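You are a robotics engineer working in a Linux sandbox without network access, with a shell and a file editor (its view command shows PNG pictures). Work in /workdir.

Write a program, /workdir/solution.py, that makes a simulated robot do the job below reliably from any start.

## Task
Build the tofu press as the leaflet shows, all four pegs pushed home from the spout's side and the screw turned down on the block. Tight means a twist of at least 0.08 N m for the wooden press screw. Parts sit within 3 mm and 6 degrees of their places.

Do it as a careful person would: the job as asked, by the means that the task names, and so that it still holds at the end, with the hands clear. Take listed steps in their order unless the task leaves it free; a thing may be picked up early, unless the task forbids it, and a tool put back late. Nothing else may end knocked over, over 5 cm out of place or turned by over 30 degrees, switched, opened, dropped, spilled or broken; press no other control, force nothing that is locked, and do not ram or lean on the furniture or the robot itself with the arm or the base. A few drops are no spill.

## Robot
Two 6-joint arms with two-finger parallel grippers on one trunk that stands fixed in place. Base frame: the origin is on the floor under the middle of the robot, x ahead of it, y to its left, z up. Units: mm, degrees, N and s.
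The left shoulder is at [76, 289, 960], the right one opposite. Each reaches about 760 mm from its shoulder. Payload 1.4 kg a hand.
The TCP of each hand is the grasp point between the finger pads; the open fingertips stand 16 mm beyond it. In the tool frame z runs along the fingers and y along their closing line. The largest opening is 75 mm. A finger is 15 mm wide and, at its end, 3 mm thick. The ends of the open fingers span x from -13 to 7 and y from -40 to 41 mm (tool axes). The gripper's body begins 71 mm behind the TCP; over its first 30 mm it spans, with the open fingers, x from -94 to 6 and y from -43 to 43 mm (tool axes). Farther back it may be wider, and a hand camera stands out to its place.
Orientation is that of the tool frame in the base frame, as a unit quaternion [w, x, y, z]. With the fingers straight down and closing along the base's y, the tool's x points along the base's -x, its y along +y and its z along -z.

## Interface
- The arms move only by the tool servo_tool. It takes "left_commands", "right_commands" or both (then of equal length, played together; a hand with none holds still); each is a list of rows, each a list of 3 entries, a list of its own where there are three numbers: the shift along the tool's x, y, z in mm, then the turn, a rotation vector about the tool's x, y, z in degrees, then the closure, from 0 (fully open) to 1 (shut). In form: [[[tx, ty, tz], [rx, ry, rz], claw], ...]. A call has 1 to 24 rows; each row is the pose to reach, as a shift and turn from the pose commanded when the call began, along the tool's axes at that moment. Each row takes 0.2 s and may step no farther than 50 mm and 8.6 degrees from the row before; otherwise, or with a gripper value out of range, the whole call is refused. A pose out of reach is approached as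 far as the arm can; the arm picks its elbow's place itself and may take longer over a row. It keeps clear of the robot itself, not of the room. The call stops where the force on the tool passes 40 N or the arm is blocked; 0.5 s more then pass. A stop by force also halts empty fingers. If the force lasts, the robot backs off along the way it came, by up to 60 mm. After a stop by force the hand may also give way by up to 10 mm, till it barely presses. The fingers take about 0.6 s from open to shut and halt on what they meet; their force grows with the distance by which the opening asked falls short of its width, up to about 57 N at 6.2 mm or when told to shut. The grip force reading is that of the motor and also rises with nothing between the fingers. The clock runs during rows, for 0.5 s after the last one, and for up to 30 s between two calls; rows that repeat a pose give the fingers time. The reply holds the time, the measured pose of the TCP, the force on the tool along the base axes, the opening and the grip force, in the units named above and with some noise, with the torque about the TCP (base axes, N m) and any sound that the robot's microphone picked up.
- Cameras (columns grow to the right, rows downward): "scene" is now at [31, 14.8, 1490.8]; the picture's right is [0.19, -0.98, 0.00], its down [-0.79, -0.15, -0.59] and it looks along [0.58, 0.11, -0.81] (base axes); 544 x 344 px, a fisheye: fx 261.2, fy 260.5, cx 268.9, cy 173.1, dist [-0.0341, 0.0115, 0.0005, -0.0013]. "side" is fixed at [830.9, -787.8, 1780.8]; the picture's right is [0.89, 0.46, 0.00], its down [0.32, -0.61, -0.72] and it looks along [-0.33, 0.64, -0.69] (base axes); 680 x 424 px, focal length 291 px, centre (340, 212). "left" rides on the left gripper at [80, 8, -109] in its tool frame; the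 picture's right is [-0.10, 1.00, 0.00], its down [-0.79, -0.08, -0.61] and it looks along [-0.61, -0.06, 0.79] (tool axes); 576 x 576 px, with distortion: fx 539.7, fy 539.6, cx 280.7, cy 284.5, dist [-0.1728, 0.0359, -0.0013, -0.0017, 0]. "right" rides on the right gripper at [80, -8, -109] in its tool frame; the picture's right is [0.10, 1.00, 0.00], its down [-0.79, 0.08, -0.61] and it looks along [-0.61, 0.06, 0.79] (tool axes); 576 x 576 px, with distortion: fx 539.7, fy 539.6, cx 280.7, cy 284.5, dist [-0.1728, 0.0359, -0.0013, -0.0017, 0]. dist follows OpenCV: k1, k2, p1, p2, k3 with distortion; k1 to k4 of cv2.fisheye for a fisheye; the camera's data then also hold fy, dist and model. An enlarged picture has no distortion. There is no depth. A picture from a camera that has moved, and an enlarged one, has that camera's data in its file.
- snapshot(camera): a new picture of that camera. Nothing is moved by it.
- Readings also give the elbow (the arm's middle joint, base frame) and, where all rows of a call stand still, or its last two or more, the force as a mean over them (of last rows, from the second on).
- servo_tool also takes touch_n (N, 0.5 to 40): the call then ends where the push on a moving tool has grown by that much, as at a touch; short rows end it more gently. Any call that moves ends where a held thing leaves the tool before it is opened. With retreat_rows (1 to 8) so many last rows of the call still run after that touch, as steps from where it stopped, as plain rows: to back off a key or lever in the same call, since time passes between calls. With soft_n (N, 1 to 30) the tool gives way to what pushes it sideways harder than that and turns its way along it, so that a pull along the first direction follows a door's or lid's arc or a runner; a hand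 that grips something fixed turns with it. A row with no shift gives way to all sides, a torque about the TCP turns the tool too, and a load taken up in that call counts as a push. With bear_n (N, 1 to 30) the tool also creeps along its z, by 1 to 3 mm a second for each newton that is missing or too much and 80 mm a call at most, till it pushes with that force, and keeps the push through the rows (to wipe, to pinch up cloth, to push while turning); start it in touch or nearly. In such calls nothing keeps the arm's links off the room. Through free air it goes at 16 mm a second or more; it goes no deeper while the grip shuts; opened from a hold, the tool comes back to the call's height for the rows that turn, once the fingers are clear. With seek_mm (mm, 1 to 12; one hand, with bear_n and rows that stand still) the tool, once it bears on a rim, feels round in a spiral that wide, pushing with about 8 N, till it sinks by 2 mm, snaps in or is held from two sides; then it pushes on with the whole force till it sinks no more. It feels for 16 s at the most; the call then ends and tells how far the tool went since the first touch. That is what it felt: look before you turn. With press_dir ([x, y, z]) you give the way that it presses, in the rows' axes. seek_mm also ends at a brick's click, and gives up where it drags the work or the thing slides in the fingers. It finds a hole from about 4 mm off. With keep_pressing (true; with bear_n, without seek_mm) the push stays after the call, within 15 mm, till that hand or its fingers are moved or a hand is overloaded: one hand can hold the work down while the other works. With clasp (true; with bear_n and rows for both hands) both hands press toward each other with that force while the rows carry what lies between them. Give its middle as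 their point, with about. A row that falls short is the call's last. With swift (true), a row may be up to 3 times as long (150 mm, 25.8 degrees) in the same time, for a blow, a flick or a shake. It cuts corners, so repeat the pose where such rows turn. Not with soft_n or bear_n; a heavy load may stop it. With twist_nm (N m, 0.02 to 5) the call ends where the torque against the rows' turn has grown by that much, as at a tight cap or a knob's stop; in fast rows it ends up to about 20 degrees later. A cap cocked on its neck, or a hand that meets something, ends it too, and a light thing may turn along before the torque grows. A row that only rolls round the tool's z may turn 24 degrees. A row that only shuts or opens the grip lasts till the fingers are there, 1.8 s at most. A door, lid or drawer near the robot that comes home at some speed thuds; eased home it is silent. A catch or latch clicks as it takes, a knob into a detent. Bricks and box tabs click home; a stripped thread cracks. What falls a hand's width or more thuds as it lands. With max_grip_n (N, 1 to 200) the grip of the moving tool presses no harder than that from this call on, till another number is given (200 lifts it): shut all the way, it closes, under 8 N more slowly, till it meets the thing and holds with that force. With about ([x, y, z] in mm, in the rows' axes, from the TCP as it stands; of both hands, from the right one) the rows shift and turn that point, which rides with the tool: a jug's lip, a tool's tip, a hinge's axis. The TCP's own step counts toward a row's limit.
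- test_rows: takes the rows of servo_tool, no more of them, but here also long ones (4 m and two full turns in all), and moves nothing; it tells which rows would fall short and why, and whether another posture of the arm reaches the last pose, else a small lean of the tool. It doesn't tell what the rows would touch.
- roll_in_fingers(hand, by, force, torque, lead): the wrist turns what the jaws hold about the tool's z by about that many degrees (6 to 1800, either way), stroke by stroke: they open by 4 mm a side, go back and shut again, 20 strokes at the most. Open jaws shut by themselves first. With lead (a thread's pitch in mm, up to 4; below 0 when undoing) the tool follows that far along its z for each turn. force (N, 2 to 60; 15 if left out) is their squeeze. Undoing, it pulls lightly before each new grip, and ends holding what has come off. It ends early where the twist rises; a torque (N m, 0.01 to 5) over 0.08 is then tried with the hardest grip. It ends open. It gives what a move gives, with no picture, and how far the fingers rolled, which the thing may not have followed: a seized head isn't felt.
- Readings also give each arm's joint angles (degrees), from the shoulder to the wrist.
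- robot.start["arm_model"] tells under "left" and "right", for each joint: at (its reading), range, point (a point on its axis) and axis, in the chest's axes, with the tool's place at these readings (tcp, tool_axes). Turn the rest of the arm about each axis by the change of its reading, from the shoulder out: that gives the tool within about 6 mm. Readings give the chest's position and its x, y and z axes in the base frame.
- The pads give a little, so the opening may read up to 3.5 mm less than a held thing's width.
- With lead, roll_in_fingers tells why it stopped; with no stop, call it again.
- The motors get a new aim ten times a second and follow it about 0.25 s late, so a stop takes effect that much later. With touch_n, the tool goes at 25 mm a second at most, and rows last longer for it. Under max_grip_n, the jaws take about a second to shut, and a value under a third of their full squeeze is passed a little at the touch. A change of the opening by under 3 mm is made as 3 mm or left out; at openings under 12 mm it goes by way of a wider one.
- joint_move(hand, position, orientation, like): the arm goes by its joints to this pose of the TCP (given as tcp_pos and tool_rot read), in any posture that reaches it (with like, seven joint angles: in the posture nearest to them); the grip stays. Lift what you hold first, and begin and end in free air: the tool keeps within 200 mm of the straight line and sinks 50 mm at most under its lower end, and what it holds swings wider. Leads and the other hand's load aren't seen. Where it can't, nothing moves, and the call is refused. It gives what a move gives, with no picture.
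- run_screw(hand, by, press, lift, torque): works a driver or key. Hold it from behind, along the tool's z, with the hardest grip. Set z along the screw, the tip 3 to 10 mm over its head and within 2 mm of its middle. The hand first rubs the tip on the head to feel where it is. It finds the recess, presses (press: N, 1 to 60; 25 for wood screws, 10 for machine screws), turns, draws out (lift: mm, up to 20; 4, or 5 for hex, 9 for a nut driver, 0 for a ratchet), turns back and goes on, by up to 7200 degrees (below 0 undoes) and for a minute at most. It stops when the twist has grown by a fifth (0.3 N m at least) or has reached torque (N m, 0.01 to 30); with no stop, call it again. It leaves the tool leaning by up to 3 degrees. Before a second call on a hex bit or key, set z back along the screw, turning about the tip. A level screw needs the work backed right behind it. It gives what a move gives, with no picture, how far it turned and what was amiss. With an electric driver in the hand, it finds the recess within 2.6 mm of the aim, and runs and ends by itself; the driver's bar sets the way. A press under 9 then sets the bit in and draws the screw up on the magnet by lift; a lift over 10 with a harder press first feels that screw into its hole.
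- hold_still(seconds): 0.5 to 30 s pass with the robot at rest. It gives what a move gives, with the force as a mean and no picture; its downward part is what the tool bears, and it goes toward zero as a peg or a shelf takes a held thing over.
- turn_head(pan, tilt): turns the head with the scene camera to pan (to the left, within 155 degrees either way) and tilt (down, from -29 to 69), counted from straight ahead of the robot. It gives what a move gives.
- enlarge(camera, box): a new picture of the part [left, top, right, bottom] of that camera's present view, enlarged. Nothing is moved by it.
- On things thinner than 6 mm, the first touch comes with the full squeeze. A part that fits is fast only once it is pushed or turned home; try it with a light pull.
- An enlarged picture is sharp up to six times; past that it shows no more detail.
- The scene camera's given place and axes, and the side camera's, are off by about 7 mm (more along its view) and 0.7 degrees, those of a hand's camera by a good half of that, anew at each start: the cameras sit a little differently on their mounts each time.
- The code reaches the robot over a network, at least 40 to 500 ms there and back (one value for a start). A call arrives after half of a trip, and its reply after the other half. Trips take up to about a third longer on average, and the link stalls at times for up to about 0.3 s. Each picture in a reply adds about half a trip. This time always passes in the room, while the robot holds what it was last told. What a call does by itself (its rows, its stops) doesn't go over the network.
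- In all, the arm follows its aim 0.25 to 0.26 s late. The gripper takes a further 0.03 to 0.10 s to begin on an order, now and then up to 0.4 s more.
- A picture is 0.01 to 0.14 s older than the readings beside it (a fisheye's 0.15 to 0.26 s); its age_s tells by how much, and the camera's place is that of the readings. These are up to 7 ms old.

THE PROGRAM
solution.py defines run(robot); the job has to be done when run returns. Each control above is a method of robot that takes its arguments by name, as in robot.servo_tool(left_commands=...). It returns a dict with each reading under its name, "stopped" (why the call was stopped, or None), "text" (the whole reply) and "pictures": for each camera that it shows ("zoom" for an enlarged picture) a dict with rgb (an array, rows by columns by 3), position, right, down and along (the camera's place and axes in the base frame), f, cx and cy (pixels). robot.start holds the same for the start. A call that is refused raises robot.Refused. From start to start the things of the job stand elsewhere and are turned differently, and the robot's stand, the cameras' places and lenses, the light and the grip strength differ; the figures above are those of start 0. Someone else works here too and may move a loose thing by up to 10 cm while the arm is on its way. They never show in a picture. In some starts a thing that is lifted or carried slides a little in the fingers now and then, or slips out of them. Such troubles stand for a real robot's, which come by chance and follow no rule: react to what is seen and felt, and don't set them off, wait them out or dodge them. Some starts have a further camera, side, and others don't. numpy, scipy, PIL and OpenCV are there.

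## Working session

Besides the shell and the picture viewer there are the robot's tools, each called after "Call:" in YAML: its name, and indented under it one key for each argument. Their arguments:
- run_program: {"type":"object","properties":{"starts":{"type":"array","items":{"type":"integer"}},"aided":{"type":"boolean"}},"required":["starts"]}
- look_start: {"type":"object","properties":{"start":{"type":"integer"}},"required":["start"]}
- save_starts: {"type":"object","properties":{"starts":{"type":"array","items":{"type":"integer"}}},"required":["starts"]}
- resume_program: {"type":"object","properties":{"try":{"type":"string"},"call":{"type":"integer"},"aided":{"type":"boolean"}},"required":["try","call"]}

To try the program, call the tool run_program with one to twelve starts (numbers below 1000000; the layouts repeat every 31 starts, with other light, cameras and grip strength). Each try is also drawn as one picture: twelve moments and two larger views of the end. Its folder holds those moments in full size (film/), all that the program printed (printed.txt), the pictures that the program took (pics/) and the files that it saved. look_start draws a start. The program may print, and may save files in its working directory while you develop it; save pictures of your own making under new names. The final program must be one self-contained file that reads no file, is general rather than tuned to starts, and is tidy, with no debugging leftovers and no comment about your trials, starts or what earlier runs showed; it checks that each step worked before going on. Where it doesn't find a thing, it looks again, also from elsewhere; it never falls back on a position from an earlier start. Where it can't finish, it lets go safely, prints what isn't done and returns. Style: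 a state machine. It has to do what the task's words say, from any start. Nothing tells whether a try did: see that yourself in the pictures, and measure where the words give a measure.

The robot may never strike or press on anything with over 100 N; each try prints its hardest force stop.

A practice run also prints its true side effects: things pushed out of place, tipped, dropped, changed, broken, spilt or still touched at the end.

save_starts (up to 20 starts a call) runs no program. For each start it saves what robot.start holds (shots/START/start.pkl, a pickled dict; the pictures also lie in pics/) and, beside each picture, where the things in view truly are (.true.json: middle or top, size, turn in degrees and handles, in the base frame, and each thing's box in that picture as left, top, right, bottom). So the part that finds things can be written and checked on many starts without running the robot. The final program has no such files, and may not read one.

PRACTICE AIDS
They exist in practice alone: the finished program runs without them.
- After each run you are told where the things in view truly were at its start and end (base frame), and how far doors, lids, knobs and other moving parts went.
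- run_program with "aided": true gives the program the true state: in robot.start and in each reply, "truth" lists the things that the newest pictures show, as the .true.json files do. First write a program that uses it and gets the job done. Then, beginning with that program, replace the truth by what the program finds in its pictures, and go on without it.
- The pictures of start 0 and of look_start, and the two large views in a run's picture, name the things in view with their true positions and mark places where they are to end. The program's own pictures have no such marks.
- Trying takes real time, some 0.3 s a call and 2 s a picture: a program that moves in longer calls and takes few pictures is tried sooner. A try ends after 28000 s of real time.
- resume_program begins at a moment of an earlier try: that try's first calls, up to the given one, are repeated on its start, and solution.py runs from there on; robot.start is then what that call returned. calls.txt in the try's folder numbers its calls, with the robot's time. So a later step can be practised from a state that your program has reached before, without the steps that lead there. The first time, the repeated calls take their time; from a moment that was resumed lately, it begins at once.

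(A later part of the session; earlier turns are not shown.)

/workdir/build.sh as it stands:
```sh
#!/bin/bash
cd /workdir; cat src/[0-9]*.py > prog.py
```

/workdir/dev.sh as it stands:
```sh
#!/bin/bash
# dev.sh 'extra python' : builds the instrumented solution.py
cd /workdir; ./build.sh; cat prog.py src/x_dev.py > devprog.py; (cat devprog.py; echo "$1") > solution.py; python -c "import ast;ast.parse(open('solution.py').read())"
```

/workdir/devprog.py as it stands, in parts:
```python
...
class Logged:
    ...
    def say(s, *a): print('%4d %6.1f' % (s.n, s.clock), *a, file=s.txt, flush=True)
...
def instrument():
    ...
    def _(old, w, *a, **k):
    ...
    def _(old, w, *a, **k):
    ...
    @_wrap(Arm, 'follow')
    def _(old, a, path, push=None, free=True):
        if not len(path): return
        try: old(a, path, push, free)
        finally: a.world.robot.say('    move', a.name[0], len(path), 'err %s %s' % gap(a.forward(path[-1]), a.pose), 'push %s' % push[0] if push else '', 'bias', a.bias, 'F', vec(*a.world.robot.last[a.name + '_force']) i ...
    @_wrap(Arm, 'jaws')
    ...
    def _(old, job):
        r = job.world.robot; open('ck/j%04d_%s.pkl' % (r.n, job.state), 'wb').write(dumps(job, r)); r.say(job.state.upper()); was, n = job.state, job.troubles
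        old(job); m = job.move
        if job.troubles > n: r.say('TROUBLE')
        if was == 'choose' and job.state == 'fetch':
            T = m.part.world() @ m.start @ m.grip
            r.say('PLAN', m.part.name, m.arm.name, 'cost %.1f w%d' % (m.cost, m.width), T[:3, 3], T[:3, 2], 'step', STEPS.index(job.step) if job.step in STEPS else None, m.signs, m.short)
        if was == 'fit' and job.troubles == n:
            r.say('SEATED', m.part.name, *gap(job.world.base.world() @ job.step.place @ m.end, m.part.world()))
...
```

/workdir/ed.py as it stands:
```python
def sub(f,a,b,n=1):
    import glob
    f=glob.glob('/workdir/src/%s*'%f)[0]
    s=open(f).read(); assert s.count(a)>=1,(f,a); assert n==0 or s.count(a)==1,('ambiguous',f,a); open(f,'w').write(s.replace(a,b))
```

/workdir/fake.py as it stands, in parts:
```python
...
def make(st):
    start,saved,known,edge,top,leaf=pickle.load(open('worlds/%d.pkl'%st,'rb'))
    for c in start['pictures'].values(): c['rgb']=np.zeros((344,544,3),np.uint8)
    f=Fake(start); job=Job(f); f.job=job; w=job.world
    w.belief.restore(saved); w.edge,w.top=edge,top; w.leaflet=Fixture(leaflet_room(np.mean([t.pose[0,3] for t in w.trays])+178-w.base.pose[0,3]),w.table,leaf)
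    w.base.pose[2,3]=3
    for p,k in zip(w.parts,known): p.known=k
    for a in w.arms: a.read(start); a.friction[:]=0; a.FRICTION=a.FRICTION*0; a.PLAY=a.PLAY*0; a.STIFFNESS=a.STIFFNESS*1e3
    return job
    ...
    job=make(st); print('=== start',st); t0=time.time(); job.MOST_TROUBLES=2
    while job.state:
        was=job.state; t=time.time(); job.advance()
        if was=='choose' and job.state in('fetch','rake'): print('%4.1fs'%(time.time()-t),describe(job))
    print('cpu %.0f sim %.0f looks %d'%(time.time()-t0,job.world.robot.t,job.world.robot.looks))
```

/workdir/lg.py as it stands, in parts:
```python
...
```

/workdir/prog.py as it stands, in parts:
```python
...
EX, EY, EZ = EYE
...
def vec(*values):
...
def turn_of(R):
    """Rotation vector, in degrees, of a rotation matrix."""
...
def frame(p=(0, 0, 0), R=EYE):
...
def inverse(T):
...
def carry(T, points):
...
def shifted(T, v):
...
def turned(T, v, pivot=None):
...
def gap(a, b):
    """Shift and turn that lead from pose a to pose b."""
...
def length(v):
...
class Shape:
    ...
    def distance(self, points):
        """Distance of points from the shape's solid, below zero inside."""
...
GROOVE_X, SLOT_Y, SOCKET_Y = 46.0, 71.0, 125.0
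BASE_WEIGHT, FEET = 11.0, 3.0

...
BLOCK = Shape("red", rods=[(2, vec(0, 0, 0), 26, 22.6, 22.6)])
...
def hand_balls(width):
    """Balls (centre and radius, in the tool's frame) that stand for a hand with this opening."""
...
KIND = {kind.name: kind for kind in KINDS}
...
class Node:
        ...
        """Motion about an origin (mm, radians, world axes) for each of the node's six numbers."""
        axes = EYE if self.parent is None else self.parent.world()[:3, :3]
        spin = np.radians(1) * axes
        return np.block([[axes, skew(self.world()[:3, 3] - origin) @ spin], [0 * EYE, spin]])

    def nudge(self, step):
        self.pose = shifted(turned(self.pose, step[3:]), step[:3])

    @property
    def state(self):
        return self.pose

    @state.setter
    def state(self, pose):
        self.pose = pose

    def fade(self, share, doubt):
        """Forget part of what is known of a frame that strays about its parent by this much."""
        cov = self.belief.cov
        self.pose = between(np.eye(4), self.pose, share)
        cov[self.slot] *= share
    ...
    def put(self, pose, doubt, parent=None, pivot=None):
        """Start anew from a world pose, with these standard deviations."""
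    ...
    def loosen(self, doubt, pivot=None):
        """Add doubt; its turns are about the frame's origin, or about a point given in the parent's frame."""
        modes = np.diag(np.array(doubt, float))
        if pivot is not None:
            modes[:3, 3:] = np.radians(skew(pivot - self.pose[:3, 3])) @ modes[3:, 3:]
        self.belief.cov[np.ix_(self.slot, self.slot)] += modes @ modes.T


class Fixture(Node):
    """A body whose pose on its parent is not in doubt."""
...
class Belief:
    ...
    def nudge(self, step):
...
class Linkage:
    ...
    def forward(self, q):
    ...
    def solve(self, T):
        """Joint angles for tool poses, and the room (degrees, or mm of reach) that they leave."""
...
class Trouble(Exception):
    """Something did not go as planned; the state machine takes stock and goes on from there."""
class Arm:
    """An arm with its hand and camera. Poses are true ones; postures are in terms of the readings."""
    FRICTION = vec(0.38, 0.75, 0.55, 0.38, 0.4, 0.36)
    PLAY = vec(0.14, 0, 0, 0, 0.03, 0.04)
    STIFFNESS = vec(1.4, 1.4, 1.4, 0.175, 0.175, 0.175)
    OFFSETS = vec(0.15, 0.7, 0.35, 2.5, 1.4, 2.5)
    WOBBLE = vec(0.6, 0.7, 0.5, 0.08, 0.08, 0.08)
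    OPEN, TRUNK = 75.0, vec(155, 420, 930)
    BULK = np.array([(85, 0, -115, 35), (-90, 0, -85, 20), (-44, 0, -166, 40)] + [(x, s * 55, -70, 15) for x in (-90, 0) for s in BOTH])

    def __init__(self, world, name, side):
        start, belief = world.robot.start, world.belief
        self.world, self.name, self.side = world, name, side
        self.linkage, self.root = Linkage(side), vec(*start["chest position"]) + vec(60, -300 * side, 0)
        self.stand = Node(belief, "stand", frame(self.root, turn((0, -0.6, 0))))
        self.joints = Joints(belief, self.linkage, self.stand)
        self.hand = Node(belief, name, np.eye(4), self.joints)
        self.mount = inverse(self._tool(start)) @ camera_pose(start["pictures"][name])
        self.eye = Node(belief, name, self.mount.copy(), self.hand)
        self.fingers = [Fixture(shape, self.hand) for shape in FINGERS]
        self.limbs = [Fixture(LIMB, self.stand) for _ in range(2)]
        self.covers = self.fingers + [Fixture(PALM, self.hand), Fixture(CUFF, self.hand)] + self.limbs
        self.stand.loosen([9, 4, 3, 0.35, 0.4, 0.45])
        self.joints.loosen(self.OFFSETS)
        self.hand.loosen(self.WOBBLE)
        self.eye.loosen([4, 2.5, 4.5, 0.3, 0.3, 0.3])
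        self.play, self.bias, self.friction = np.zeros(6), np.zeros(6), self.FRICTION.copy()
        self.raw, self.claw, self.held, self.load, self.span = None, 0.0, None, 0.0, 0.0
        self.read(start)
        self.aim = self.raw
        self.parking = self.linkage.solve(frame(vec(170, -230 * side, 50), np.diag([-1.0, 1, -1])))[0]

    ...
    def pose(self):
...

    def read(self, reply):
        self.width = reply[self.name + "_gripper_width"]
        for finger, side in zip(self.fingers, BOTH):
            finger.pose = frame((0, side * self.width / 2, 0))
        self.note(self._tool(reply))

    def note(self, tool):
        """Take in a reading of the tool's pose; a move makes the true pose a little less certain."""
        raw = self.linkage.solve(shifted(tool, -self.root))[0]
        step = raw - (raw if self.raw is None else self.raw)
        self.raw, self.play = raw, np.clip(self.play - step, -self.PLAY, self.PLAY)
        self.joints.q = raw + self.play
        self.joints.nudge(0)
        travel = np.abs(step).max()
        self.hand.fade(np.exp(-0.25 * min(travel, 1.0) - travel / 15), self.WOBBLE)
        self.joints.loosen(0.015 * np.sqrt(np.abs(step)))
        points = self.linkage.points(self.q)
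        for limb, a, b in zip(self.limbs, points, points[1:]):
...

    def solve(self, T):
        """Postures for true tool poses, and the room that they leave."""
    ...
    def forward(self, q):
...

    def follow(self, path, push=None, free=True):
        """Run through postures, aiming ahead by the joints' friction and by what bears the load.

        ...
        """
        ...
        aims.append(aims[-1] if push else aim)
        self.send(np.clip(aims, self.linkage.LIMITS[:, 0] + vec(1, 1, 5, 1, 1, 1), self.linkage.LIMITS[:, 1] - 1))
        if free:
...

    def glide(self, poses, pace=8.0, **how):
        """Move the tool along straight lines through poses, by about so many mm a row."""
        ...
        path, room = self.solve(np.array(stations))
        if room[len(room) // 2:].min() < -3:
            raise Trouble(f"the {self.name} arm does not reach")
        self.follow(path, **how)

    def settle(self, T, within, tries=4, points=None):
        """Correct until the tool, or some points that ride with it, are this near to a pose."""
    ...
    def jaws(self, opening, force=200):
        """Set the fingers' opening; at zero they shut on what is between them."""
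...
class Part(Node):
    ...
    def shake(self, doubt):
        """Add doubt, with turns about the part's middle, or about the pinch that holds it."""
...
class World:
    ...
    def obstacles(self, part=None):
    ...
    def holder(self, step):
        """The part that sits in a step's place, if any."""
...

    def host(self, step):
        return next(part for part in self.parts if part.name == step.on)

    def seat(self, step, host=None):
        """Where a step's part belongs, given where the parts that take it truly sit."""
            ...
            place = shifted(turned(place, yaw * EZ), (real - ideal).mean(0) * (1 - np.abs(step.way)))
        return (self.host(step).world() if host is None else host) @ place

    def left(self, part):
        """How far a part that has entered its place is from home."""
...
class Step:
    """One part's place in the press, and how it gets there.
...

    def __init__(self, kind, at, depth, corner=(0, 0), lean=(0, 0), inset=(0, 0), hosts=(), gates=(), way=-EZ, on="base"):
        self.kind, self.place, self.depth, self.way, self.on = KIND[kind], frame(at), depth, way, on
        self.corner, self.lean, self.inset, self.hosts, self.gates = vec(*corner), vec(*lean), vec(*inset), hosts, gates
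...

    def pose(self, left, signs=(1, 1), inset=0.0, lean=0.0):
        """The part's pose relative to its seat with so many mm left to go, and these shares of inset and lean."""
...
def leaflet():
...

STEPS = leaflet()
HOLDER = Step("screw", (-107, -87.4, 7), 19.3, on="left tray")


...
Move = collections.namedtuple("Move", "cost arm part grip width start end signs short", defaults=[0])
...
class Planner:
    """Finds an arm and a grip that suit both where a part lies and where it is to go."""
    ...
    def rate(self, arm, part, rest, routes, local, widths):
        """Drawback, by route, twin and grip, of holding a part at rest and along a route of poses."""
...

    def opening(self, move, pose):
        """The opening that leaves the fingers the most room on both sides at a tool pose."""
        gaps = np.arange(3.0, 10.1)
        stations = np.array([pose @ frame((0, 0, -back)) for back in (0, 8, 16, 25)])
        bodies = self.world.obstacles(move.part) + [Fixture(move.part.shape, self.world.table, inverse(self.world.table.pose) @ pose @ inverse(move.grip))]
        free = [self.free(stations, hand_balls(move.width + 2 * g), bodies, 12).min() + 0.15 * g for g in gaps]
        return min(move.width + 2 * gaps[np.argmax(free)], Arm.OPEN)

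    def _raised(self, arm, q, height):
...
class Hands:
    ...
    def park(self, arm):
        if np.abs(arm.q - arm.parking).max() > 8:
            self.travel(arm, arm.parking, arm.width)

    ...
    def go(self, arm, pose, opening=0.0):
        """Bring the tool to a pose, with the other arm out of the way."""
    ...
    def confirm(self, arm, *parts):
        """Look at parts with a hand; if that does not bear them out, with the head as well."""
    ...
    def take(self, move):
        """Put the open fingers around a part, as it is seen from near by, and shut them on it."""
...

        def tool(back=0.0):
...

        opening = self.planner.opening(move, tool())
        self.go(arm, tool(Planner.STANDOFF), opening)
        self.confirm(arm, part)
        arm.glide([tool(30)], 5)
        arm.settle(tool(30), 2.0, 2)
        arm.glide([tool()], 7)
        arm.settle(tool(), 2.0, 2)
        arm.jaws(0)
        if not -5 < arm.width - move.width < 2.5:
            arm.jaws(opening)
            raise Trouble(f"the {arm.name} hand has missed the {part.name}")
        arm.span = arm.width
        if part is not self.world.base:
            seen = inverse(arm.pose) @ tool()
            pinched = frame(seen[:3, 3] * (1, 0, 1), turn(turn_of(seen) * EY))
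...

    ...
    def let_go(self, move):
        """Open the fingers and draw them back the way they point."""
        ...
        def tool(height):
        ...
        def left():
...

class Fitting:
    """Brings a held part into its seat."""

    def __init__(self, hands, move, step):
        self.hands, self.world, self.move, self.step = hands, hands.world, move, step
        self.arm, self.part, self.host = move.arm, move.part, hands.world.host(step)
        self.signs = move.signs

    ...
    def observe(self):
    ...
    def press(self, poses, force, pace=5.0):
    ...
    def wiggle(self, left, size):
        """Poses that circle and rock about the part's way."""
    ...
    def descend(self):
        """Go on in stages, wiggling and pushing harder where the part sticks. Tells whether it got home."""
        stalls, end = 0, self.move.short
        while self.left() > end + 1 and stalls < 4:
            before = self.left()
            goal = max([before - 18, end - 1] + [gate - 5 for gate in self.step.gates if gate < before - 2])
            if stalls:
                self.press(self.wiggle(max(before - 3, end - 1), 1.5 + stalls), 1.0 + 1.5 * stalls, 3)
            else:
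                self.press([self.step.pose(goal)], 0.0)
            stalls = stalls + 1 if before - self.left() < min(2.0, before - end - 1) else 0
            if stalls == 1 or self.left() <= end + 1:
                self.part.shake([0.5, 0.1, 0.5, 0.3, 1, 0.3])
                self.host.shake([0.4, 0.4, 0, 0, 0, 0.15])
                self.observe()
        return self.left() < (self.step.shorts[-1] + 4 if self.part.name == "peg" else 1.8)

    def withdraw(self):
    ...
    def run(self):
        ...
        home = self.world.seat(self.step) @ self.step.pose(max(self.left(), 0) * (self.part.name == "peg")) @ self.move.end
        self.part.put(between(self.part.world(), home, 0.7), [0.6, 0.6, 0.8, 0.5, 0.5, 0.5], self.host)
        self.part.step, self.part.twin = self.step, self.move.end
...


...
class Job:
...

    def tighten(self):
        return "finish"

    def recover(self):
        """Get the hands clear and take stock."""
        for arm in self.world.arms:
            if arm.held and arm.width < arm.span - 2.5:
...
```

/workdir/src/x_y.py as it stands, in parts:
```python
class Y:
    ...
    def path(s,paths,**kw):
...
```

```bash
cd /workdir; cp -r src src_bak1; python - <<'E'
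from ed import sub
sub('30','''        """Add doubt; its turns are about the frame's origin, or about a point given in the parent's frame."""
        modes = np.diag(np.array(doubt, float))
''','''        """Add doubt, as six numbers or as columns of them; turns are about the frame's origin or a point of its parent."""
        modes = np.diag(np.array(doubt, float)) if np.ndim(doubt) == 1 else doubt
''')
sub('40','''    PLAY = vec(0.14, 0, 0, 0, 0.03, 0.04)
''','')
sub('40','''    WOBBLE = vec(0.6, 0.7, 0.5, 0.08, 0.08, 0.08)
''','''    WOBBLE, PLAY = vec(0.7, 0.4, 0.6, 0.08, 0.08, 0.08), 0.11
''')
sub('40','''        self.play, self.bias, self.friction = np.zeros(6), np.zeros(6), self.FRICTION.copy()
        self.raw, self.claw, self.held, self.load, self.span = None, 0.0, None, 0.0, 0.0
        self.read(start)
        self.aim = self.raw
''','''        self.bias, self.friction = np.zeros(6), self.FRICTION.copy()
        self.claw, self.held, self.load, self.span = 0.0, None, 0.0, 0.0
        self.read(start)
        self.aim = self.q
''')
sub('40','''        """Take in a reading of the tool's pose; a move makes the true pose a little less certain."""
        raw = self.linkage.solve(shifted(tool, -self.root))[0]
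        step = raw - (raw if self.raw is None else self.raw)
        self.raw, self.play = raw, np.clip(self.play - step, -self.PLAY, self.PLAY)
        self.joints.q = raw + self.play
        self.joints.nudge(0)
        travel = np.abs(step).max()
        self.hand.fade(np.exp(-0.25 * min(travel, 1.0) - travel / 15), self.WOBBLE)
        self.joints.loosen(0.015 * np.sqrt(np.abs(step)))
''','''        """Take in a reading of the tool's pose; a move lets the hand stray anew, mostly by the first joint's play."""
        q = self.linkage.solve(shifted(tool, -self.root))[0]
        step, self.joints.q = np.abs(q - self.q), q
        self.joints.nudge(0)
        T = self.joints.pose
        swing = np.append(np.radians(np.cross(EZ, T[:3, 3])) @ T[:3, :3], T[2, :3])
        self.hand.fade(np.exp(-0.5 * min(step.max(), 1) - step.max() / 8), np.c_[np.diag(self.WOBBLE), self.PLAY * swing])
        self.joints.loosen(0.015 * np.sqrt(step))
''')
sub('40','self.aim = self.raw\n','self.aim = self.q\n')
sub('40','''        if room[len(room) // 2:].min() < -3:
''','''        if how.get("free", True) and room[len(room) // 2:].min() < -3:
''')
sub('40','''    def follow(self, path, push=None, free=True):''','''    def follow(self, path, push=None, free=True, **options):''')
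sub('40','''self.linkage.LIMITS[:, 1] - 1))''','''self.linkage.LIMITS[:, 1] - 1), **options)''')
sub('60','''HOLDER = Step("screw", (-107, -87.4, 7), 19.3, on="left tray")
''','')
sub('60',', way=-EZ, on="base"):',', way=-EZ):')
sub('60','self.kind, self.place, self.depth, self.way, self.on = KIND[kind], frame(at), depth, way, on','self.kind, self.place, self.depth, self.way = KIND[kind], frame(at), depth, way')
sub('55','''    def host(self, step):
        return next(part for part in self.parts if part.name == step.on)

    def seat(self, step, host=None):''','''    def seat(self, step, base=None):''')
sub('55','return (self.host(step).world() if host is None else host) @ place','return (self.base.world() if base is None else base) @ place')
sub('60','''    def opening(self, move, pose):
        """The opening that leaves the fingers the most room on both sides at a tool pose."""
        gaps = np.arange(3.0, 10.1)
        stations = np.array([pose @ frame((0, 0, -back)) for back in (0, 8, 16, 25)])
        bodies = self.world.obstacles(move.part) + [Fixture(move.part.shape, self.world.table, inverse(self.world.table.pose) @ pose @ inverse(move.grip))]
        free = [self.free(stations, hand_balls(move.width + 2 * g), bodies, 12).min() + 0.15 * g for g in gaps]
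        return min(move.width + 2 * gaps[np.argmax(free)], Arm.OPEN)
''','''    def stroke(self, screw):
        """The grip from which the screw can be turned the farthest; the move's end is that turn in degrees."""
        grips, widths, drawbacks = screw.kind.grips
        sweeps, T, moves = np.arange(0, 201, 10), screw.world(), []
        for arm in self.world.arms:
            routes = [[turned(T, -sweep * EZ)] for sweep in sweeps]
            costs = np.maximum.accumulate(self.rate(arm, screw, T, routes, screw.kind.turns[:, None] @ grips, widths))
            costs += drawbacks - sweeps[:, None, None] / 12 + 2 * arm.parked
            s, t, g = np.unravel_index(costs.argmin(), costs.shape)
            moves.append(Move(costs[s, t, g], arm, screw, grips[g], widths[g], screw.kind.turns[t], sweeps[s], None))
        move = min(moves, key=lambda move: move.cost)
        if np.isinf(move.cost) or move.end < 20:
            raise Trouble("the screw is out of reach")
        return move

    def opening(self, move, pose, slack=0.0):
        """The opening that leaves the fingers the most room at a tool pose; behind their tips they may do with less."""
        world, gaps = self.world, np.arange(3.0, 10.1)
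        stations = np.array([pose @ frame((0, 0, -back)) for back in (0, 8, 16, 25)])
        bodies = world.obstacles(move.part) + [Fixture(move.part.shape, world.table, inverse(world.table.pose) @ pose @ inverse(move.grip))]
        hands = [hand_balls(move.width + 2 * g) for g in gaps]
        free = [self.free(stations, balls - np.outer(balls[:, 2] < 8, (0, 0, 0, slack)), bodies, 12).min() for balls in hands]
        return min(move.width + 2 * gaps[np.argmax(free + 0.15 * gaps)], Arm.OPEN)

    @staticmethod
    def brink(move):
        """How far back from its grip the tool is when the fingertips are just short of the part."""
        backs = np.arange(0, Planner.STANDOFF)
        tips = [vec(x, 0, 16 - back) for back in backs for x in (-5, 7)]
        return backs[np.flatnonzero(move.part.shape.distance(carry(move.grip, np.array(tips))) < 4).max() // 2] + 1
''')
sub('40','''    def read(self, reply):''','''    @property
    def parked(self):
        return np.abs(self.q - self.parking).max() < 8

    def read(self, reply):''')
sub('70','''        if np.abs(arm.q - arm.parking).max() > 8:
''','''        if not arm.parked:
''',0)
sub('70','''        opening = self.planner.opening(move, tool())
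        self.go(arm, tool(Planner.STANDOFF), opening)
        self.confirm(arm, part)
        arm.glide([tool(30)], 5)
        arm.settle(tool(30), 2.0, 2)
        arm.glide([tool()], 7)
        arm.settle(tool(), 2.0, 2)
        arm.jaws(0)
        if not -5 < arm.width - move.width < 2.5:
            arm.jaws(opening)
            raise Trouble(f"the {arm.name} hand has missed the {part.name}")
        arm.span = arm.width
        if part is not self.world.base:
''','''        opening, brink = self.planner.opening(move, tool(), 3.5), self.planner.brink(move)
        self.go(arm, tool(Planner.STANDOFF), opening)
        self.confirm(arm, part)
        arm.glide([tool(brink)], 5)
        self.confirm(arm, part)
        arm.settle(tool(brink), vec(3, 3, 3) - 1.8 * np.abs(tool()[:3, 1]), 3)
        for back in np.linspace(brink, 0, 2 + (opening < move.width + 15))[1:]:
            arm.glide([tool(back)], 6)
            if length(gap(tool(back), arm.pose)[0]) > 6:
                raise Trouble(f"the {arm.name} hand has met something on its way to the {part.name}")
        arm.settle(tool(), 2.2, 2)
        arm.jaws(0)
        if not -5 < arm.width - move.width < 2.5:
            arm.jaws(opening)
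            raise Trouble(f"the {arm.name} hand has missed the {part.name}")
        arm.span = arm.width
        if part.parent is self.world.table and part is not self.world.base:
''')
sub('70','''        self.arm, self.part, self.host = move.arm, move.part, hands.world.host(step)
''','''        self.arm, self.part = move.arm, move.part
''')
sub('70','''        stalls, end = 0, self.move.short
        while self.left() > end + 1 and stalls < 4:
            before = self.left()
            goal = max([before - 18, end - 1] + [gate - 5 for gate in self.step.gates if gate < before - 2])
            if stalls:
                self.press(self.wiggle(max(before - 3, end - 1), 1.5 + stalls), 1.0 + 1.5 * stalls, 3)
            else:
                self.press([self.step.pose(goal)], 0.0)
            stalls = stalls + 1 if before - self.left() < min(2.0, before - end - 1) else 0
            if stalls == 1 or self.left() <= end + 1:
                self.part.shake([0.5, 0.1, 0.5, 0.3, 1, 0.3])
                self.host.shake([0.4, 0.4, 0, 0, 0, 0.15])
                self.observe()
        return self.left() < (self.step.shorts[-1] + 4 if self.part.name == "peg" else 1.8)
''','''        stalls, end, best = 0, self.move.short, self.left()
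        while stalls < 4:
            before = self.left()
            goal = max([before - 18, end - 1] + [gate - 5 for gate in self.step.gates if gate < before - 2])
            if stalls:
                self.press(self.wiggle(max(before - 3, end - 1), 1.5 + stalls), 1.0 + 1.5 * stalls, 3)
            else:
                self.press([self.step.pose(goal)], 1.0 * (goal < end))
            stalls, best = 0 if self.left() < best - 2.5 else stalls + 1, min(best, self.left())
            if stalls == 1 or self.left() < end + 3:
                self.part.shake([0.5, 0.1, 0.5, 0.3, 1, 0.3])
                self.world.base.shake([0.4, 0.4, 0, 0, 0, 0.15])
                self.observe()
                if self.left() < end + 2 + 0.6 * stalls:
                    return True
        return self.part.name == "peg" and self.left() < self.step.shorts[-1] + 4
''')
sub('70','[0.6, 0.6, 0.8, 0.5, 0.5, 0.5], self.host)','[0.6, 0.6, 0.8, 0.5, 0.5, 0.5], self.world.base)')
sub('70','''

class Fitting:''','''
    def twist(self, move):
        """Turn the screw clockwise through one stroke. Tells whether it has come tight."""
        world, arm, screw = self.world, move.arm, move.part
        start, axis, done = arm.pose, screw.world()[:3, 3], 0.0
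        room = (inverse(world.holder(BLOCK_STEP).world()) @ screw.world())[2, 3] - BLOCK.hi[2]

        def wound(T, angle):
            return shifted(turned(T, -angle * EZ, axis), -angle * PITCH / 360 * EZ)

        goal = 0.0
        while goal < move.end and goal - done < 4:
            angles = np.arange(goal, min(goal + max(3, min(20, (room - 3) / PITCH * 360 - goal)), move.end) + 0.1, 3)[1:]
            if not len(angles):
                break
            arm.glide([wound(start, angle) for angle in angles], 6, push=(-0.5 * EZ, np.zeros(3)), free=False)
            goal, done = angles[-1], -gap(start, arm.pose)[1][2]
        screw.put(wound(screw.world(), done), [0.5, 0.5, 1.5, 0.5, 0.5, 3], world.base)
        self.let_go(move)
        self.confirm(arm, screw)
        return goal - done >= 4


class Fitting:''')
sub('60','''STEPS = leaflet()
''','''STEPS = leaflet()
BLOCK_STEP = next(step for step in STEPS if step.kind.name == "block")
''')
sub('20','BASE_WEIGHT, FEET = 11.0, 3.0','BASE_WEIGHT, FEET, PITCH = 11.0, 3.0, 6.0')
sub('80','''    def tighten(self):
        return "finish"
''','''    def tighten(self):
        self.move = self.planner.stroke(self.world.holder(STEPS[-1]))
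        self.hands.take(self.move)
        self.tight = self.hands.twist(self.move)
        return "finish" if self.tight else "choose"
''')
sub('x_dev','''    def _(old, a, path, push=None, free=True):
        if not len(path): return
        try: old(a, path, push, free)
        finally: a.world.robot.say('    move', a.name[0], len(path), 'err %s %s' % gap(a.forward(path[-1]), a.pose), 'push %s' % push[0] if push else '', 'bias', a.bias, 'F', vec(*a.world.robot.last[a.name + '_force']) if a.name + '_force' in a.world.robot.last else '', 'w', a.width)''','''    def _(old, a, path, push=None, free=True, **k):
        if not len(path): return
        try: old(a, path, push, free, **k)
        finally: a.world.robot.say('    move', a.name[0], len(path), 'err %s %s' % gap(a.forward(path[-1]), a.pose), 'push %s' % push[0] if push else '', 'bias', a.bias, 'F', vec(*a.world.robot.last.get(a.name + '_force', ())), 'Tz %s' % a.world.robot.last.get(a.name + '_ft_torque', [0] * 3)[2] if a.world.robot.job.state == 'tighten' else '', 'w', a.width)''')
sub('x_dev','''        if was == 'fit' and''','''        if was == 'tighten':
            S = inverse(job.world.base.world()) @ m.part.world(); r.say('STROKE', m.arm.name, 'w%d sweep %d' % (m.width, m.end), S[:3, 3], turn_of(S))
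        if was == 'fit' and''')
E
sed -i 's/ a.PLAY=a.PLAY\*0;//; s/while job.state:/while job.state and not (job.state=="tighten" and job.world.holder(STEPS[-1]).pose[2,3]<125):/' fake.py
sed -i "s/        if was=='choose' and job.state in('fetch','rake')/        if was=='tighten': print('stroke',job.move.arm.name,job.move.width,job.move.end,(job.move.part.world()@job.move.start@job.move.grip)[:3,2],'%.1fs'%(time.time()-t))\n&/" fake.py
./build.sh; OMP_NUM_THREADS=1 python fake.py 13 | cut -c1-170
```

```text
=== start 13
 2.2s block      left  cost  2.7 w45 from [377.  67. 761.] z[-0.2 -0.5 -0.9] room 29 to [402. 481. 761.] z[ 0.2 -0.5 -0.9] room 35 ASIDE
 0.8s base       left  cost  1.9 w49 from [602.  82. 787.] z[ 0.6  0.  -0.8] room 57 to [464.  77. 787.] z[ 0.6 -0.  -0.8] room 63 ASIDE
 0.4s long board left  cost  1.3 w17 from [635. 369. 800.] z[ 0.6 -0.  -0.8] room 62 to [509.  38. 814.] z[ 0.6 -0.  -0.8] room 67 short 0
 0.1s long board left  cost  1.6 w17 from [690. 369. 800.] z[ 0.6 -0.  -0.8] room 19 to [417.  39. 814.] z[ 0.6 -0.  -0.8] room 61 short 0
 0.5s end board  left  cost  0.4 w12 from [524. 347. 791.] z[ 0.   0.6 -0.8] room 24 to [ 479. -119.  813.] z[ 0.6 -0.  -0.8] room 23 short 0
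 0.1s end board  left  cost  0.2 w12 from [573. 329. 790.] z[ 0.2 -0.2 -1. ] room 26 to [463.  23. 813.] z[ 0.2 -0.  -1. ] room 30 short 0
 0.3s grate      right cost  3.7 w14 from [ 427. -322.  764.] z[-0.  0. -1.] room 32 to [462. -62. 786.] z[-0.  0. -1.] room 27 short 0
 0.3s lid        right cost  0.1 w20 from [ 530. -311.  781.] z[-0.  -0.2 -1. ] room 29 to [462. -48. 819.] z[ 0.   0.2 -1. ] room 30 short 0
 0.4s block      left  cost  1.3 w45 from [405. 472. 762.] z[-0.1  0.3 -0.9] room 32 to [460. -45. 857.] z[ 0.2 -0.3 -0.9] room 28 short 0
 0.4s RAKE right upright at [ 612.8 -314.2  754.7] pull [-116.    3.    0.]
 0.1s upright    right cost  3.6 w34 from [ 505. -298.  764.] z[ 0.   0.5 -0.9] room 34 to [454.  77. 824.] z[ 0.9 -0.  -0.5] room 43 short 0
 0.1s RAKE right upright at [ 674.6 -315.4  754.7] pull [-116.     3.2    0. ]
 0.1s upright    right cost  5.0 w34 from [ 566. -322.  765.] z[ 0.   0.3 -0.9] room 12 to [ 450. -173.  847.] z[ 0.9 -0.  -0.3] room 24 short 0
 0.5s peg        left  cost  5.4 w16 from [408. 254. 762.] z[ 0.8 -0.  -0.6] room 21 to [ 420. -172.  792.] z[ 0.8 -0.  -0.6] room 33 short 0
 0.5s peg        left  cost  4.3 w16 from [414. 298. 766.] z[ 0.3 -0.  -0.9] room 51 to [430.  86. 793.] z[ 0.3 -0.7 -0.7] room 53 short 12
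 0.2s beam       right cost  1.3 w42 from [ 533. -442.  767.] z[ 0.3 -0.  -0.9] room 57 to [462. -52. 890.] z[ 0.   0.3 -0.9] room 26 short 0
 0.4s peg        left  cost  3.4 w16 from [415. 343. 766.] z[ 0.3 -0.  -0.9] room 52 to [ 426. -166.  905.] z[ 0.3 -0.5 -0.8] room 36 short 0
 0.4s peg        left  cost  2.0 w16 from [415. 387. 766.] z[ 0.3 -0.  -0.9] room 54 to [429.  78. 907.] z[ 0.3 -0.  -0.9] room 38 short 0
 0.4s screw      left  cost  4.3 w57 from [491. 547. 757.] z[ 0.1 -0.2 -1. ] room 21 to [452. -44. 940.] z[ 0.9 -0.4 -0.2] room 41 short 0
stroke right 17 110 [ 0.6 -0.5 -0.6] 0.3s
stroke right 57 90 [ 0.5 -0.4 -0.8] 0.3s
stroke right 17 90 [ 0.5 -0.4 -0.8] 0.4s
stroke right 57 90 [ 0.5 -0.4 -0.8] 0.4s
stroke right 17 90 [ 0.5 -0.4 -0.8] 0.3s
stroke right 57 90 [ 0.5 -0.4 -0.8] 0.4s
stroke right 17 90 [ 0.5 -0.4 -0.8] 0.3s
stroke right 57 90 [ 0.5 -0.4 -0.8] 0.4s
stroke right 17 90 [ 0.5 -0.4 -0.8] 0.4s
stroke right 57 90 [ 0.5 -0.4 -0.8] 0.4s
stroke right 17 90 [ 0.5 -0.4 -0.8] 0.4s
stroke right 57 90 [ 0.4 -0.3 -0.9] 0.4s
cpu 25 sim 1028 looks 191
```

```bash
cd /workdir; ./dev.sh 'STOP=lambda job: job.troubles>=4 or job.world.robot.clock>1500'; OMP_NUM_THREADS=1 timeout 300 python smoke.py | tail -8 | cut -c1-200
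```

```text
  26    0.0 TROUBLE: the screw is not where it was expected
  26    0.0 TROUBLE
  26    0.0 RECOVER
  28    0.0     move l 6 err [-0.  0.  0.] [-0. -0.  0.]  bias [ 0. -0. -0.  0.  0.  0.] F [0.4 0.  0.4]  w 75.0
  30    0.0     move l 27 err [-0.  0. -0.] [0. 0. 0.]  bias [ 0. -0. -0.  0.  0.  0.] F [0.4 0.  0.4]  w 75.0
  34    0.0   survey 1s missing [] moved []
  34    0.0 CHOOSE
  34    0.0 PLAN screw right cost 7.3 w57 [320.6 -67.1 754.3] [-0
```

Call:
run_program:
  starts: [1,13,8,3]
  aided: true

```text
start 1: the program ran to its end; ended at 715 s after 393 calls; force stops 0; side effects: none; picture: runs/015_start1/film.png
truly, at the start (base frame, mm): tofu press base middle [538.0, -38.0, 771.0], turned -91.0 degrees; long side board middle [613.0, 288.0, 781.0], turned -88.0 degrees; long side board middle [558.0, 286.0, 781.0], turned -88.0 degrees; short end board middle [501.0, 329.0, 777.0], turned -88.0 degrees; short end board middle [446.0, 327.0, 777.0], turned -88.0 degrees; slatted drain grate middle [357.0, -336.0, 755.0], turned -88.0 degrees; press lid middle [460.0, -332.0, 776.0], turned -88.0 degrees; round pressure block middle [479.0, 186.0, 760.0], turned -167.0 degrees; press upright middle [605.0, -328.0, 757.0], turned 2.0 degrees; press upright middle [543.0, -331.0, 757.0], turned 2.0 degrees; cross beam middle [475.0, -463.0, 758.0], turned 2.0 degrees; locking peg middle [364.0, 380.0, 755.0], turned -88.0 degrees; locking peg middle [366.0, 336.0, 755.0], turned -88.0 degrees; locking peg middle [368.0, 292.0, 755.0], turned -88.0 degrees; locking peg middle [370.0, 248.0, 755.0], turned -88.0 degrees; wooden press screw middle [337.0, -92.0, 749.0], turned -141.0 degrees
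truly, at the end (base frame, mm): tofu press base middle [468.0, -62.0, 771.0], turned -85.0 degrees; long side board middle [433.0, -65.0, 795.0], turned -85.0 degrees; long side board middle [524.0, -57.0, 795.0], turned -85.0 degrees; short end board middle [472.0, 10.0, 799.0], turned 6.0 degrees; short end board middle [484.0, -132.0, 799.0], turned -175.0 degrees; slatted drain grate middle [477.0, -60.0, 777.0], turned -85.0 degrees; press lid middle [480.0, -62.0, 814.0], turned 95.0 degrees; round pressure block middle [480.0, -61.0, 848.0], turned -163.0 degrees; press upright middle [491.0, -186.0, 840.0], turned 95.0 degrees; press upright middle [468.0, 63.0, 840.0], turned 95.0 degrees; cross beam middle [475.0, -463.0, 758.0], turned 2.0 degrees; locking peg middle [483.0, -186.0, 785.0], turned -86.0 degrees; locking peg middle [366.0, 336.0, 755.0], turned -88.0 degrees; locking peg middle [368.0, 292.0, 755.0], turned -88.0 degrees; locking peg middle [369.0, 248.0, 755.0], turned -88.0 degrees; wooden press screw middle [357.0, -550.0, 749.0], turned -70.0 degrees
choose: the base is out of reach
choose: the base is out of reach
choose: the base is out of reach
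choose: the base is out of reach
steps 10 troubles 4 calls 393 clock 707.8 cpu 71

start 13: the program ran to its end; ended at 1375 s after 704 calls; force stops 0; side effects: none; picture: runs/015_start13/film.png
truly, at the start (base frame, mm): tofu press base middle [573.0, -50.0, 771.0], turned -89.0 degrees; long side board middle [670.0, 275.0, 781.0], turned -90.0 degrees; long side board middle [615.0, 275.0, 781.0], turned -90.0 degrees; short end board middle [560.0, 320.0, 777.0], turned -90.0 degrees; short end board middle [505.0, 320.0, 777.0], turned -90.0 degrees; slatted drain grate middle [414.0, -316.0, 755.0], turned -91.0 degrees; press lid middle [517.0, -317.0, 776.0], turned -91.0 degrees; round pressure block middle [359.0, 53.0, 753.0], turned -94.0 degrees; press upright middle [662.0, -322.0, 757.0], turned -1.0 degrees; press upright middle [600.0, -321.0, 757.0], turned -1.0 degrees; cross beam middle [525.0, -450.0, 758.0], turned -1.0 degrees; locking peg middle [425.0, 377.0, 755.0], turned -90.0 degrees; locking peg middle [425.0, 333.0, 755.0], turned -90.0 degrees; locking peg middle [425.0, 289.0, 755.0], turned -90.0 degrees; locking peg middle [425.0, 245.0, 755.0], turned -90.0 degrees; wooden press screw middle [479.0, 513.0, 749.0], turned -157.0 degrees
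truly, at the end (base frame, mm): tofu press base middle [435.0, -57.0, 771.0], turned -92.0 degrees; long side board middle [400.0, -56.0, 795.0], turned -92.0 degrees; long side board middle [493.0, -60.0, 795.0], turned -92.0 degrees; short end board middle [450.0, 14.0, 799.0], turned -2.0 degrees; short end board middle [444.0, -129.0, 799.0], turned 178.0 degrees; slatted drain grate middle [445.0, -60.0, 777.0], turned -92.0 degrees; press lid middle [445.0, -59.0, 814.0], turned 88.0 degrees; round pressure block middle [446.0, -59.0, 848.0], turned -97.0 degrees; press upright middle [442.0, -182.0, 840.0], turned 87.0 degrees; press upright middle [452.0, 68.0, 840.0], turned 88.0 degrees; cross beam middle [447.0, -56.0, 881.0], turned 87.0 degrees; locking peg middle [434.0, -180.0, 897.0], turned -97.0 degrees; locking peg middle [444.0, 69.0, 897.0], turned -93.0 degrees; locking peg middle [445.0, 68.0, 785.0], turned -92.0 degrees; locking peg middle [436.0, -182.0, 785.0], turned -92.0 degrees; wooden press screw middle [447.0, -56.0, 900.0], turned 14.0 degrees
tighten: the right arm does not reach
tighten: the right arm does not reach
tighten: the right arm does not reach
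tighten: the right arm does not reach
steps 15 troubles 4 calls 704 clock 1374.8 cpu 167

start 8: the program ran to its end; ended at 891 s after 526 calls; force stops 0; side effects: none; picture: runs/015_start8/film.png
truly, at the start (base frame, mm): tofu press base middle [575.0, 59.0, 771.0], turned -90.0 degrees; long side board middle [663.0, 373.0, 781.0], turned -91.0 degrees; long side board middle [608.0, 374.0, 781.0], turned -91.0 degrees; short end board middle [553.0, 419.0, 777.0], turned -91.0 degrees; short end board middle [498.0, 420.0, 777.0], turned -91.0 degrees; slatted drain grate middle [415.0, -232.0, 755.0], turned 85.0 degrees; press lid middle [511.0, -232.0, 776.0], turned -94.0 degrees; round pressure block middle [370.0, 170.0, 753.0], turned 18.0 degrees; press upright middle [656.0, -243.0, 757.0], turned -4.0 degrees; press upright middle [594.0, -239.0, 757.0], turned -4.0 degrees; cross beam middle [513.0, -364.0, 758.0], turned -4.0 degrees; locking peg middle [419.0, 478.0, 755.0], turned -91.0 degrees; locking peg middle [419.0, 434.0, 755.0], turned -91.0 degrees; locking peg middle [418.0, 390.0, 755.0], turned -91.0 degrees; locking peg middle [418.0, 346.0, 755.0], turned -91.0 degrees; wooden press screw middle [384.0, 52.0, 749.0], turned 57.0 degrees
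truly, at the end (base frame, mm): tofu press base middle [456.0, 53.0, 771.0], turned -94.0 degrees; long side board middle [420.0, 55.0, 795.0], turned -94.0 degrees; long side board middle [513.0, 49.0, 795.0], turned -94.0 degrees; short end board middle [471.0, 123.0, 799.0], turned 176.0 degrees; short end board middle [461.0, -19.0, 799.0], turned 176.0 degrees; slatted drain grate middle [468.0, 51.0, 777.0], turned 86.0 degrees; press lid middle [465.0, 53.0, 814.0], turned -94.0 degrees; round pressure block middle [465.0, 53.0, 848.0], turned 124.0 degrees; press upright middle [458.0, -72.0, 840.0], turned 86.0 degrees; press upright middle [475.0, 178.0, 840.0], turned 86.0 degrees; cross beam middle [467.0, 53.0, 881.0], turned 86.0 degrees; locking peg middle [470.0, 178.0, 896.0], turned -94.0 degrees; locking peg middle [452.0, -72.0, 896.0], turned -94.0 degrees; locking peg middle [470.0, 177.0, 785.0], turned -94.0 degrees; locking peg middle [452.0, -71.0, 785.0], turned -95.0 degrees; wooden press screw middle [397.0, -494.0, 749.0], turned -30.0 degrees
push_home: the peg is not where it was expected
fetch: the right hand has met something on its way to the screw
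fetch: the right hand has met something on its way to the screw
fetch: the right hand has met something on its way to the screw
steps 14 troubles 4 calls 526 clock 891.0 cpu 88

start 3: the program ran to its end; ended at 389 s after 192 calls; force stops 0; side effects: none; picture: runs/015_start3/film.png
truly, at the start (base frame, mm): tofu press base middle [570.0, 10.0, 771.0], turned -90.0 degrees; long side board middle [670.0, 325.0, 781.0], turned -90.0 degrees; long side board middle [615.0, 325.0, 781.0], turned -90.0 degrees; short end board middle [560.0, 370.0, 777.0], turned -90.0 degrees; short end board middle [505.0, 370.0, 777.0], turned -90.0 degrees; slatted drain grate middle [392.0, -112.0, 748.0], turned -176.0 degrees; press lid middle [508.0, -276.0, 776.0], turned -93.0 degrees; round pressure block middle [408.0, 4.0, 753.0], turned 51.0 degrees; press upright middle [653.0, -286.0, 757.0], turned -3.0 degrees; press upright middle [591.0, -283.0, 757.0], turned -3.0 degrees; cross beam middle [510.0, -408.0, 758.0], turned -3.0 degrees; locking peg middle [425.0, 427.0, 755.0], turned -90.0 degrees; locking peg middle [425.0, 383.0, 755.0], turned -90.0 degrees; locking peg middle [425.0, 339.0, 755.0], turned -90.0 degrees; locking peg middle [425.0, 295.0, 755.0], turned -90.0 degrees; wooden press screw middle [397.0, 104.0, 749.0], turned -113.0 degrees
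truly, at the end (base frame, mm): tofu press base middle [467.0, 17.0, 771.0], turned -93.0 degrees; long side board middle [433.0, 18.0, 795.0], turned -93.0 degrees; long side board middle [514.0, 12.0, 803.0], turned -94.0 degrees; short end board middle [560.0, 370.0, 777.0], turned -90.0 degrees; short end board middle [474.0, -52.0, 845.0], turned 169.0 degrees; slatted drain grate middle [413.0, -533.0, 748.0], turned 90.0 degrees; press lid middle [508.0, -276.0, 776.0], turned -93.0 degrees; round pressure block middle [381.0, 564.0, 753.0], turned -40.0 degrees; press upright middle [653.0, -286.0, 757.0], turned -3.0 degrees; press upright middle [591.0, -283.0, 757.0], turned -3.0 degrees; cross beam middle [510.0, -408.0, 758.0], turned -3.0 degrees; locking peg middle [425.0, 427.0, 755.0], turned -90.0 degrees; locking peg middle [425.0, 383.0, 755.0], turned -90.0 degrees; locking peg middle [425.0, 339.0, 755.0], turned -90.0 degrees; locking peg middle [425.0, 295.0, 755.0], turned -90.0 degrees; wooden press screw middle [414.0, 508.0, 749.0], turned -150.0 degrees
fit: the end board is not where it was expected
Not done: end board not fitted, end board not fitted, grate not fitted, lid not fitted, block not fitted, upright not fitted, upright not fitted, peg not fitted, peg not fitted, beam not fitted, peg not fitted, peg not fitted, screw not fitted, screw not tight
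steps 2 troubles 1 calls 192 clock 388.5 cpu 43
```

```bash
cd /workdir; grep -n "STROKE\|SEATED\|TROUBLE:\|SOUND\|STOPPED" runs/015_start13/dev.txt | cut -d: -f2- | cut -c1-140
```

```text
  74  161.3 SEATED long board [ 0.2 -0.3  0.3] [ 0. -0. -0.]
 101  203.4 SEATED long board [0.2 0.5 0.4] [-0.  -0.1 -0.2]
 126  246.0 SEATED end board [0.7 0.5 0.7] [ 0.  -0.1 -0.6]
 152  290.6 SEATED end board [ 0.4 -0.1  0.8] [ 0.   0.2 -0.5]
 178  338.2 SEATED grate [-0.9 -1.3 -1. ] [-0.1  0.2 -0.5]
 204  390.9 SEATED lid [-0.8  0.5 -0.9] [0.1 0.3 0.2]
 229  435.9 SEATED block [-0.6 -1.3 -0.2] [-0.1  0.1 -0.1]
 261  503.0 SEATED upright [ 0.9 -0.1  0.1] [-0.2 -0.1 -0.1]
 294  566.0 SEATED upright [ 0.9 -0.   0. ] [-0. -0.  0.]
 367  749.1 SEATED peg [-10.8   1.7  -1.6] [-0.1 -0.1  0.3]
 407  826.8 SEATED peg [-10.8   1.3  -1.1] [-0.   0.3 -0.1]
 441  888.6 SEATED beam [ 1.2 -0.3 -0.3] [ 0.2 -0.  -0.1]
 467  933.3 SEATED peg [ 0.2  0.5 -1.5] [-0.1 -0.2  0.1]
 492  972.6 SEATED peg [ 1.1  0.  -0.6] [ 0.1 -0.2  0.2]
 518 1017.1 SEATED screw [ 1.2 -0.  -8.5] [-0.3 -0.7 -0. ]
 537 1056.7 STROKE right w17 sweep 110 [  1.4  -0.2 130.8] [-0.4  0.  51.4]
 555 1090.4 STROKE right w57 sweep 90 [  1.3   0.2 129.7] [ -0.2   0.4 -38.5]
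 572 1124.5 TROUBLE: the right arm does not reach
 572 1124.5 STROKE right w17 sweep 130 [  1.1   0.3 127.5] [   0.3    0.5 -167.1]
 599 1173.2 STROKE right w17 sweep 140 [  0.6   0.7 125.2] [ 0.2  0.4 42.3]
 615 1207.1 TROUBLE: the right arm does not reach
 615 1207.1 STROKE right w57 sweep 120 [  0.7   1.1 124.1] [  0.4   0.4 -76.8]
 643 1257.6 STROKE right w57 sweep 140 [  0.9   1.6 126.7] [  0.3   0.1 146. ]
 660 1292.0 TROUBLE: the right arm does not reach
 660 1292.0 STROKE right w17 sweep 130 [  1.1   1.4 124.3] [ 0.3 -0.4 17.1]
 688 1341.9 STROKE right w17 sweep 150 [  0.9   1.5 124. ] [   0.2   -0.5 -133.7]
 704 1374.8 TROUBLE: the right arm does not reach
 704 1374.8 STROKE right w57 sweep 120 [  1.    1.5 121.9] [  0.1   0.1 106.5]
```

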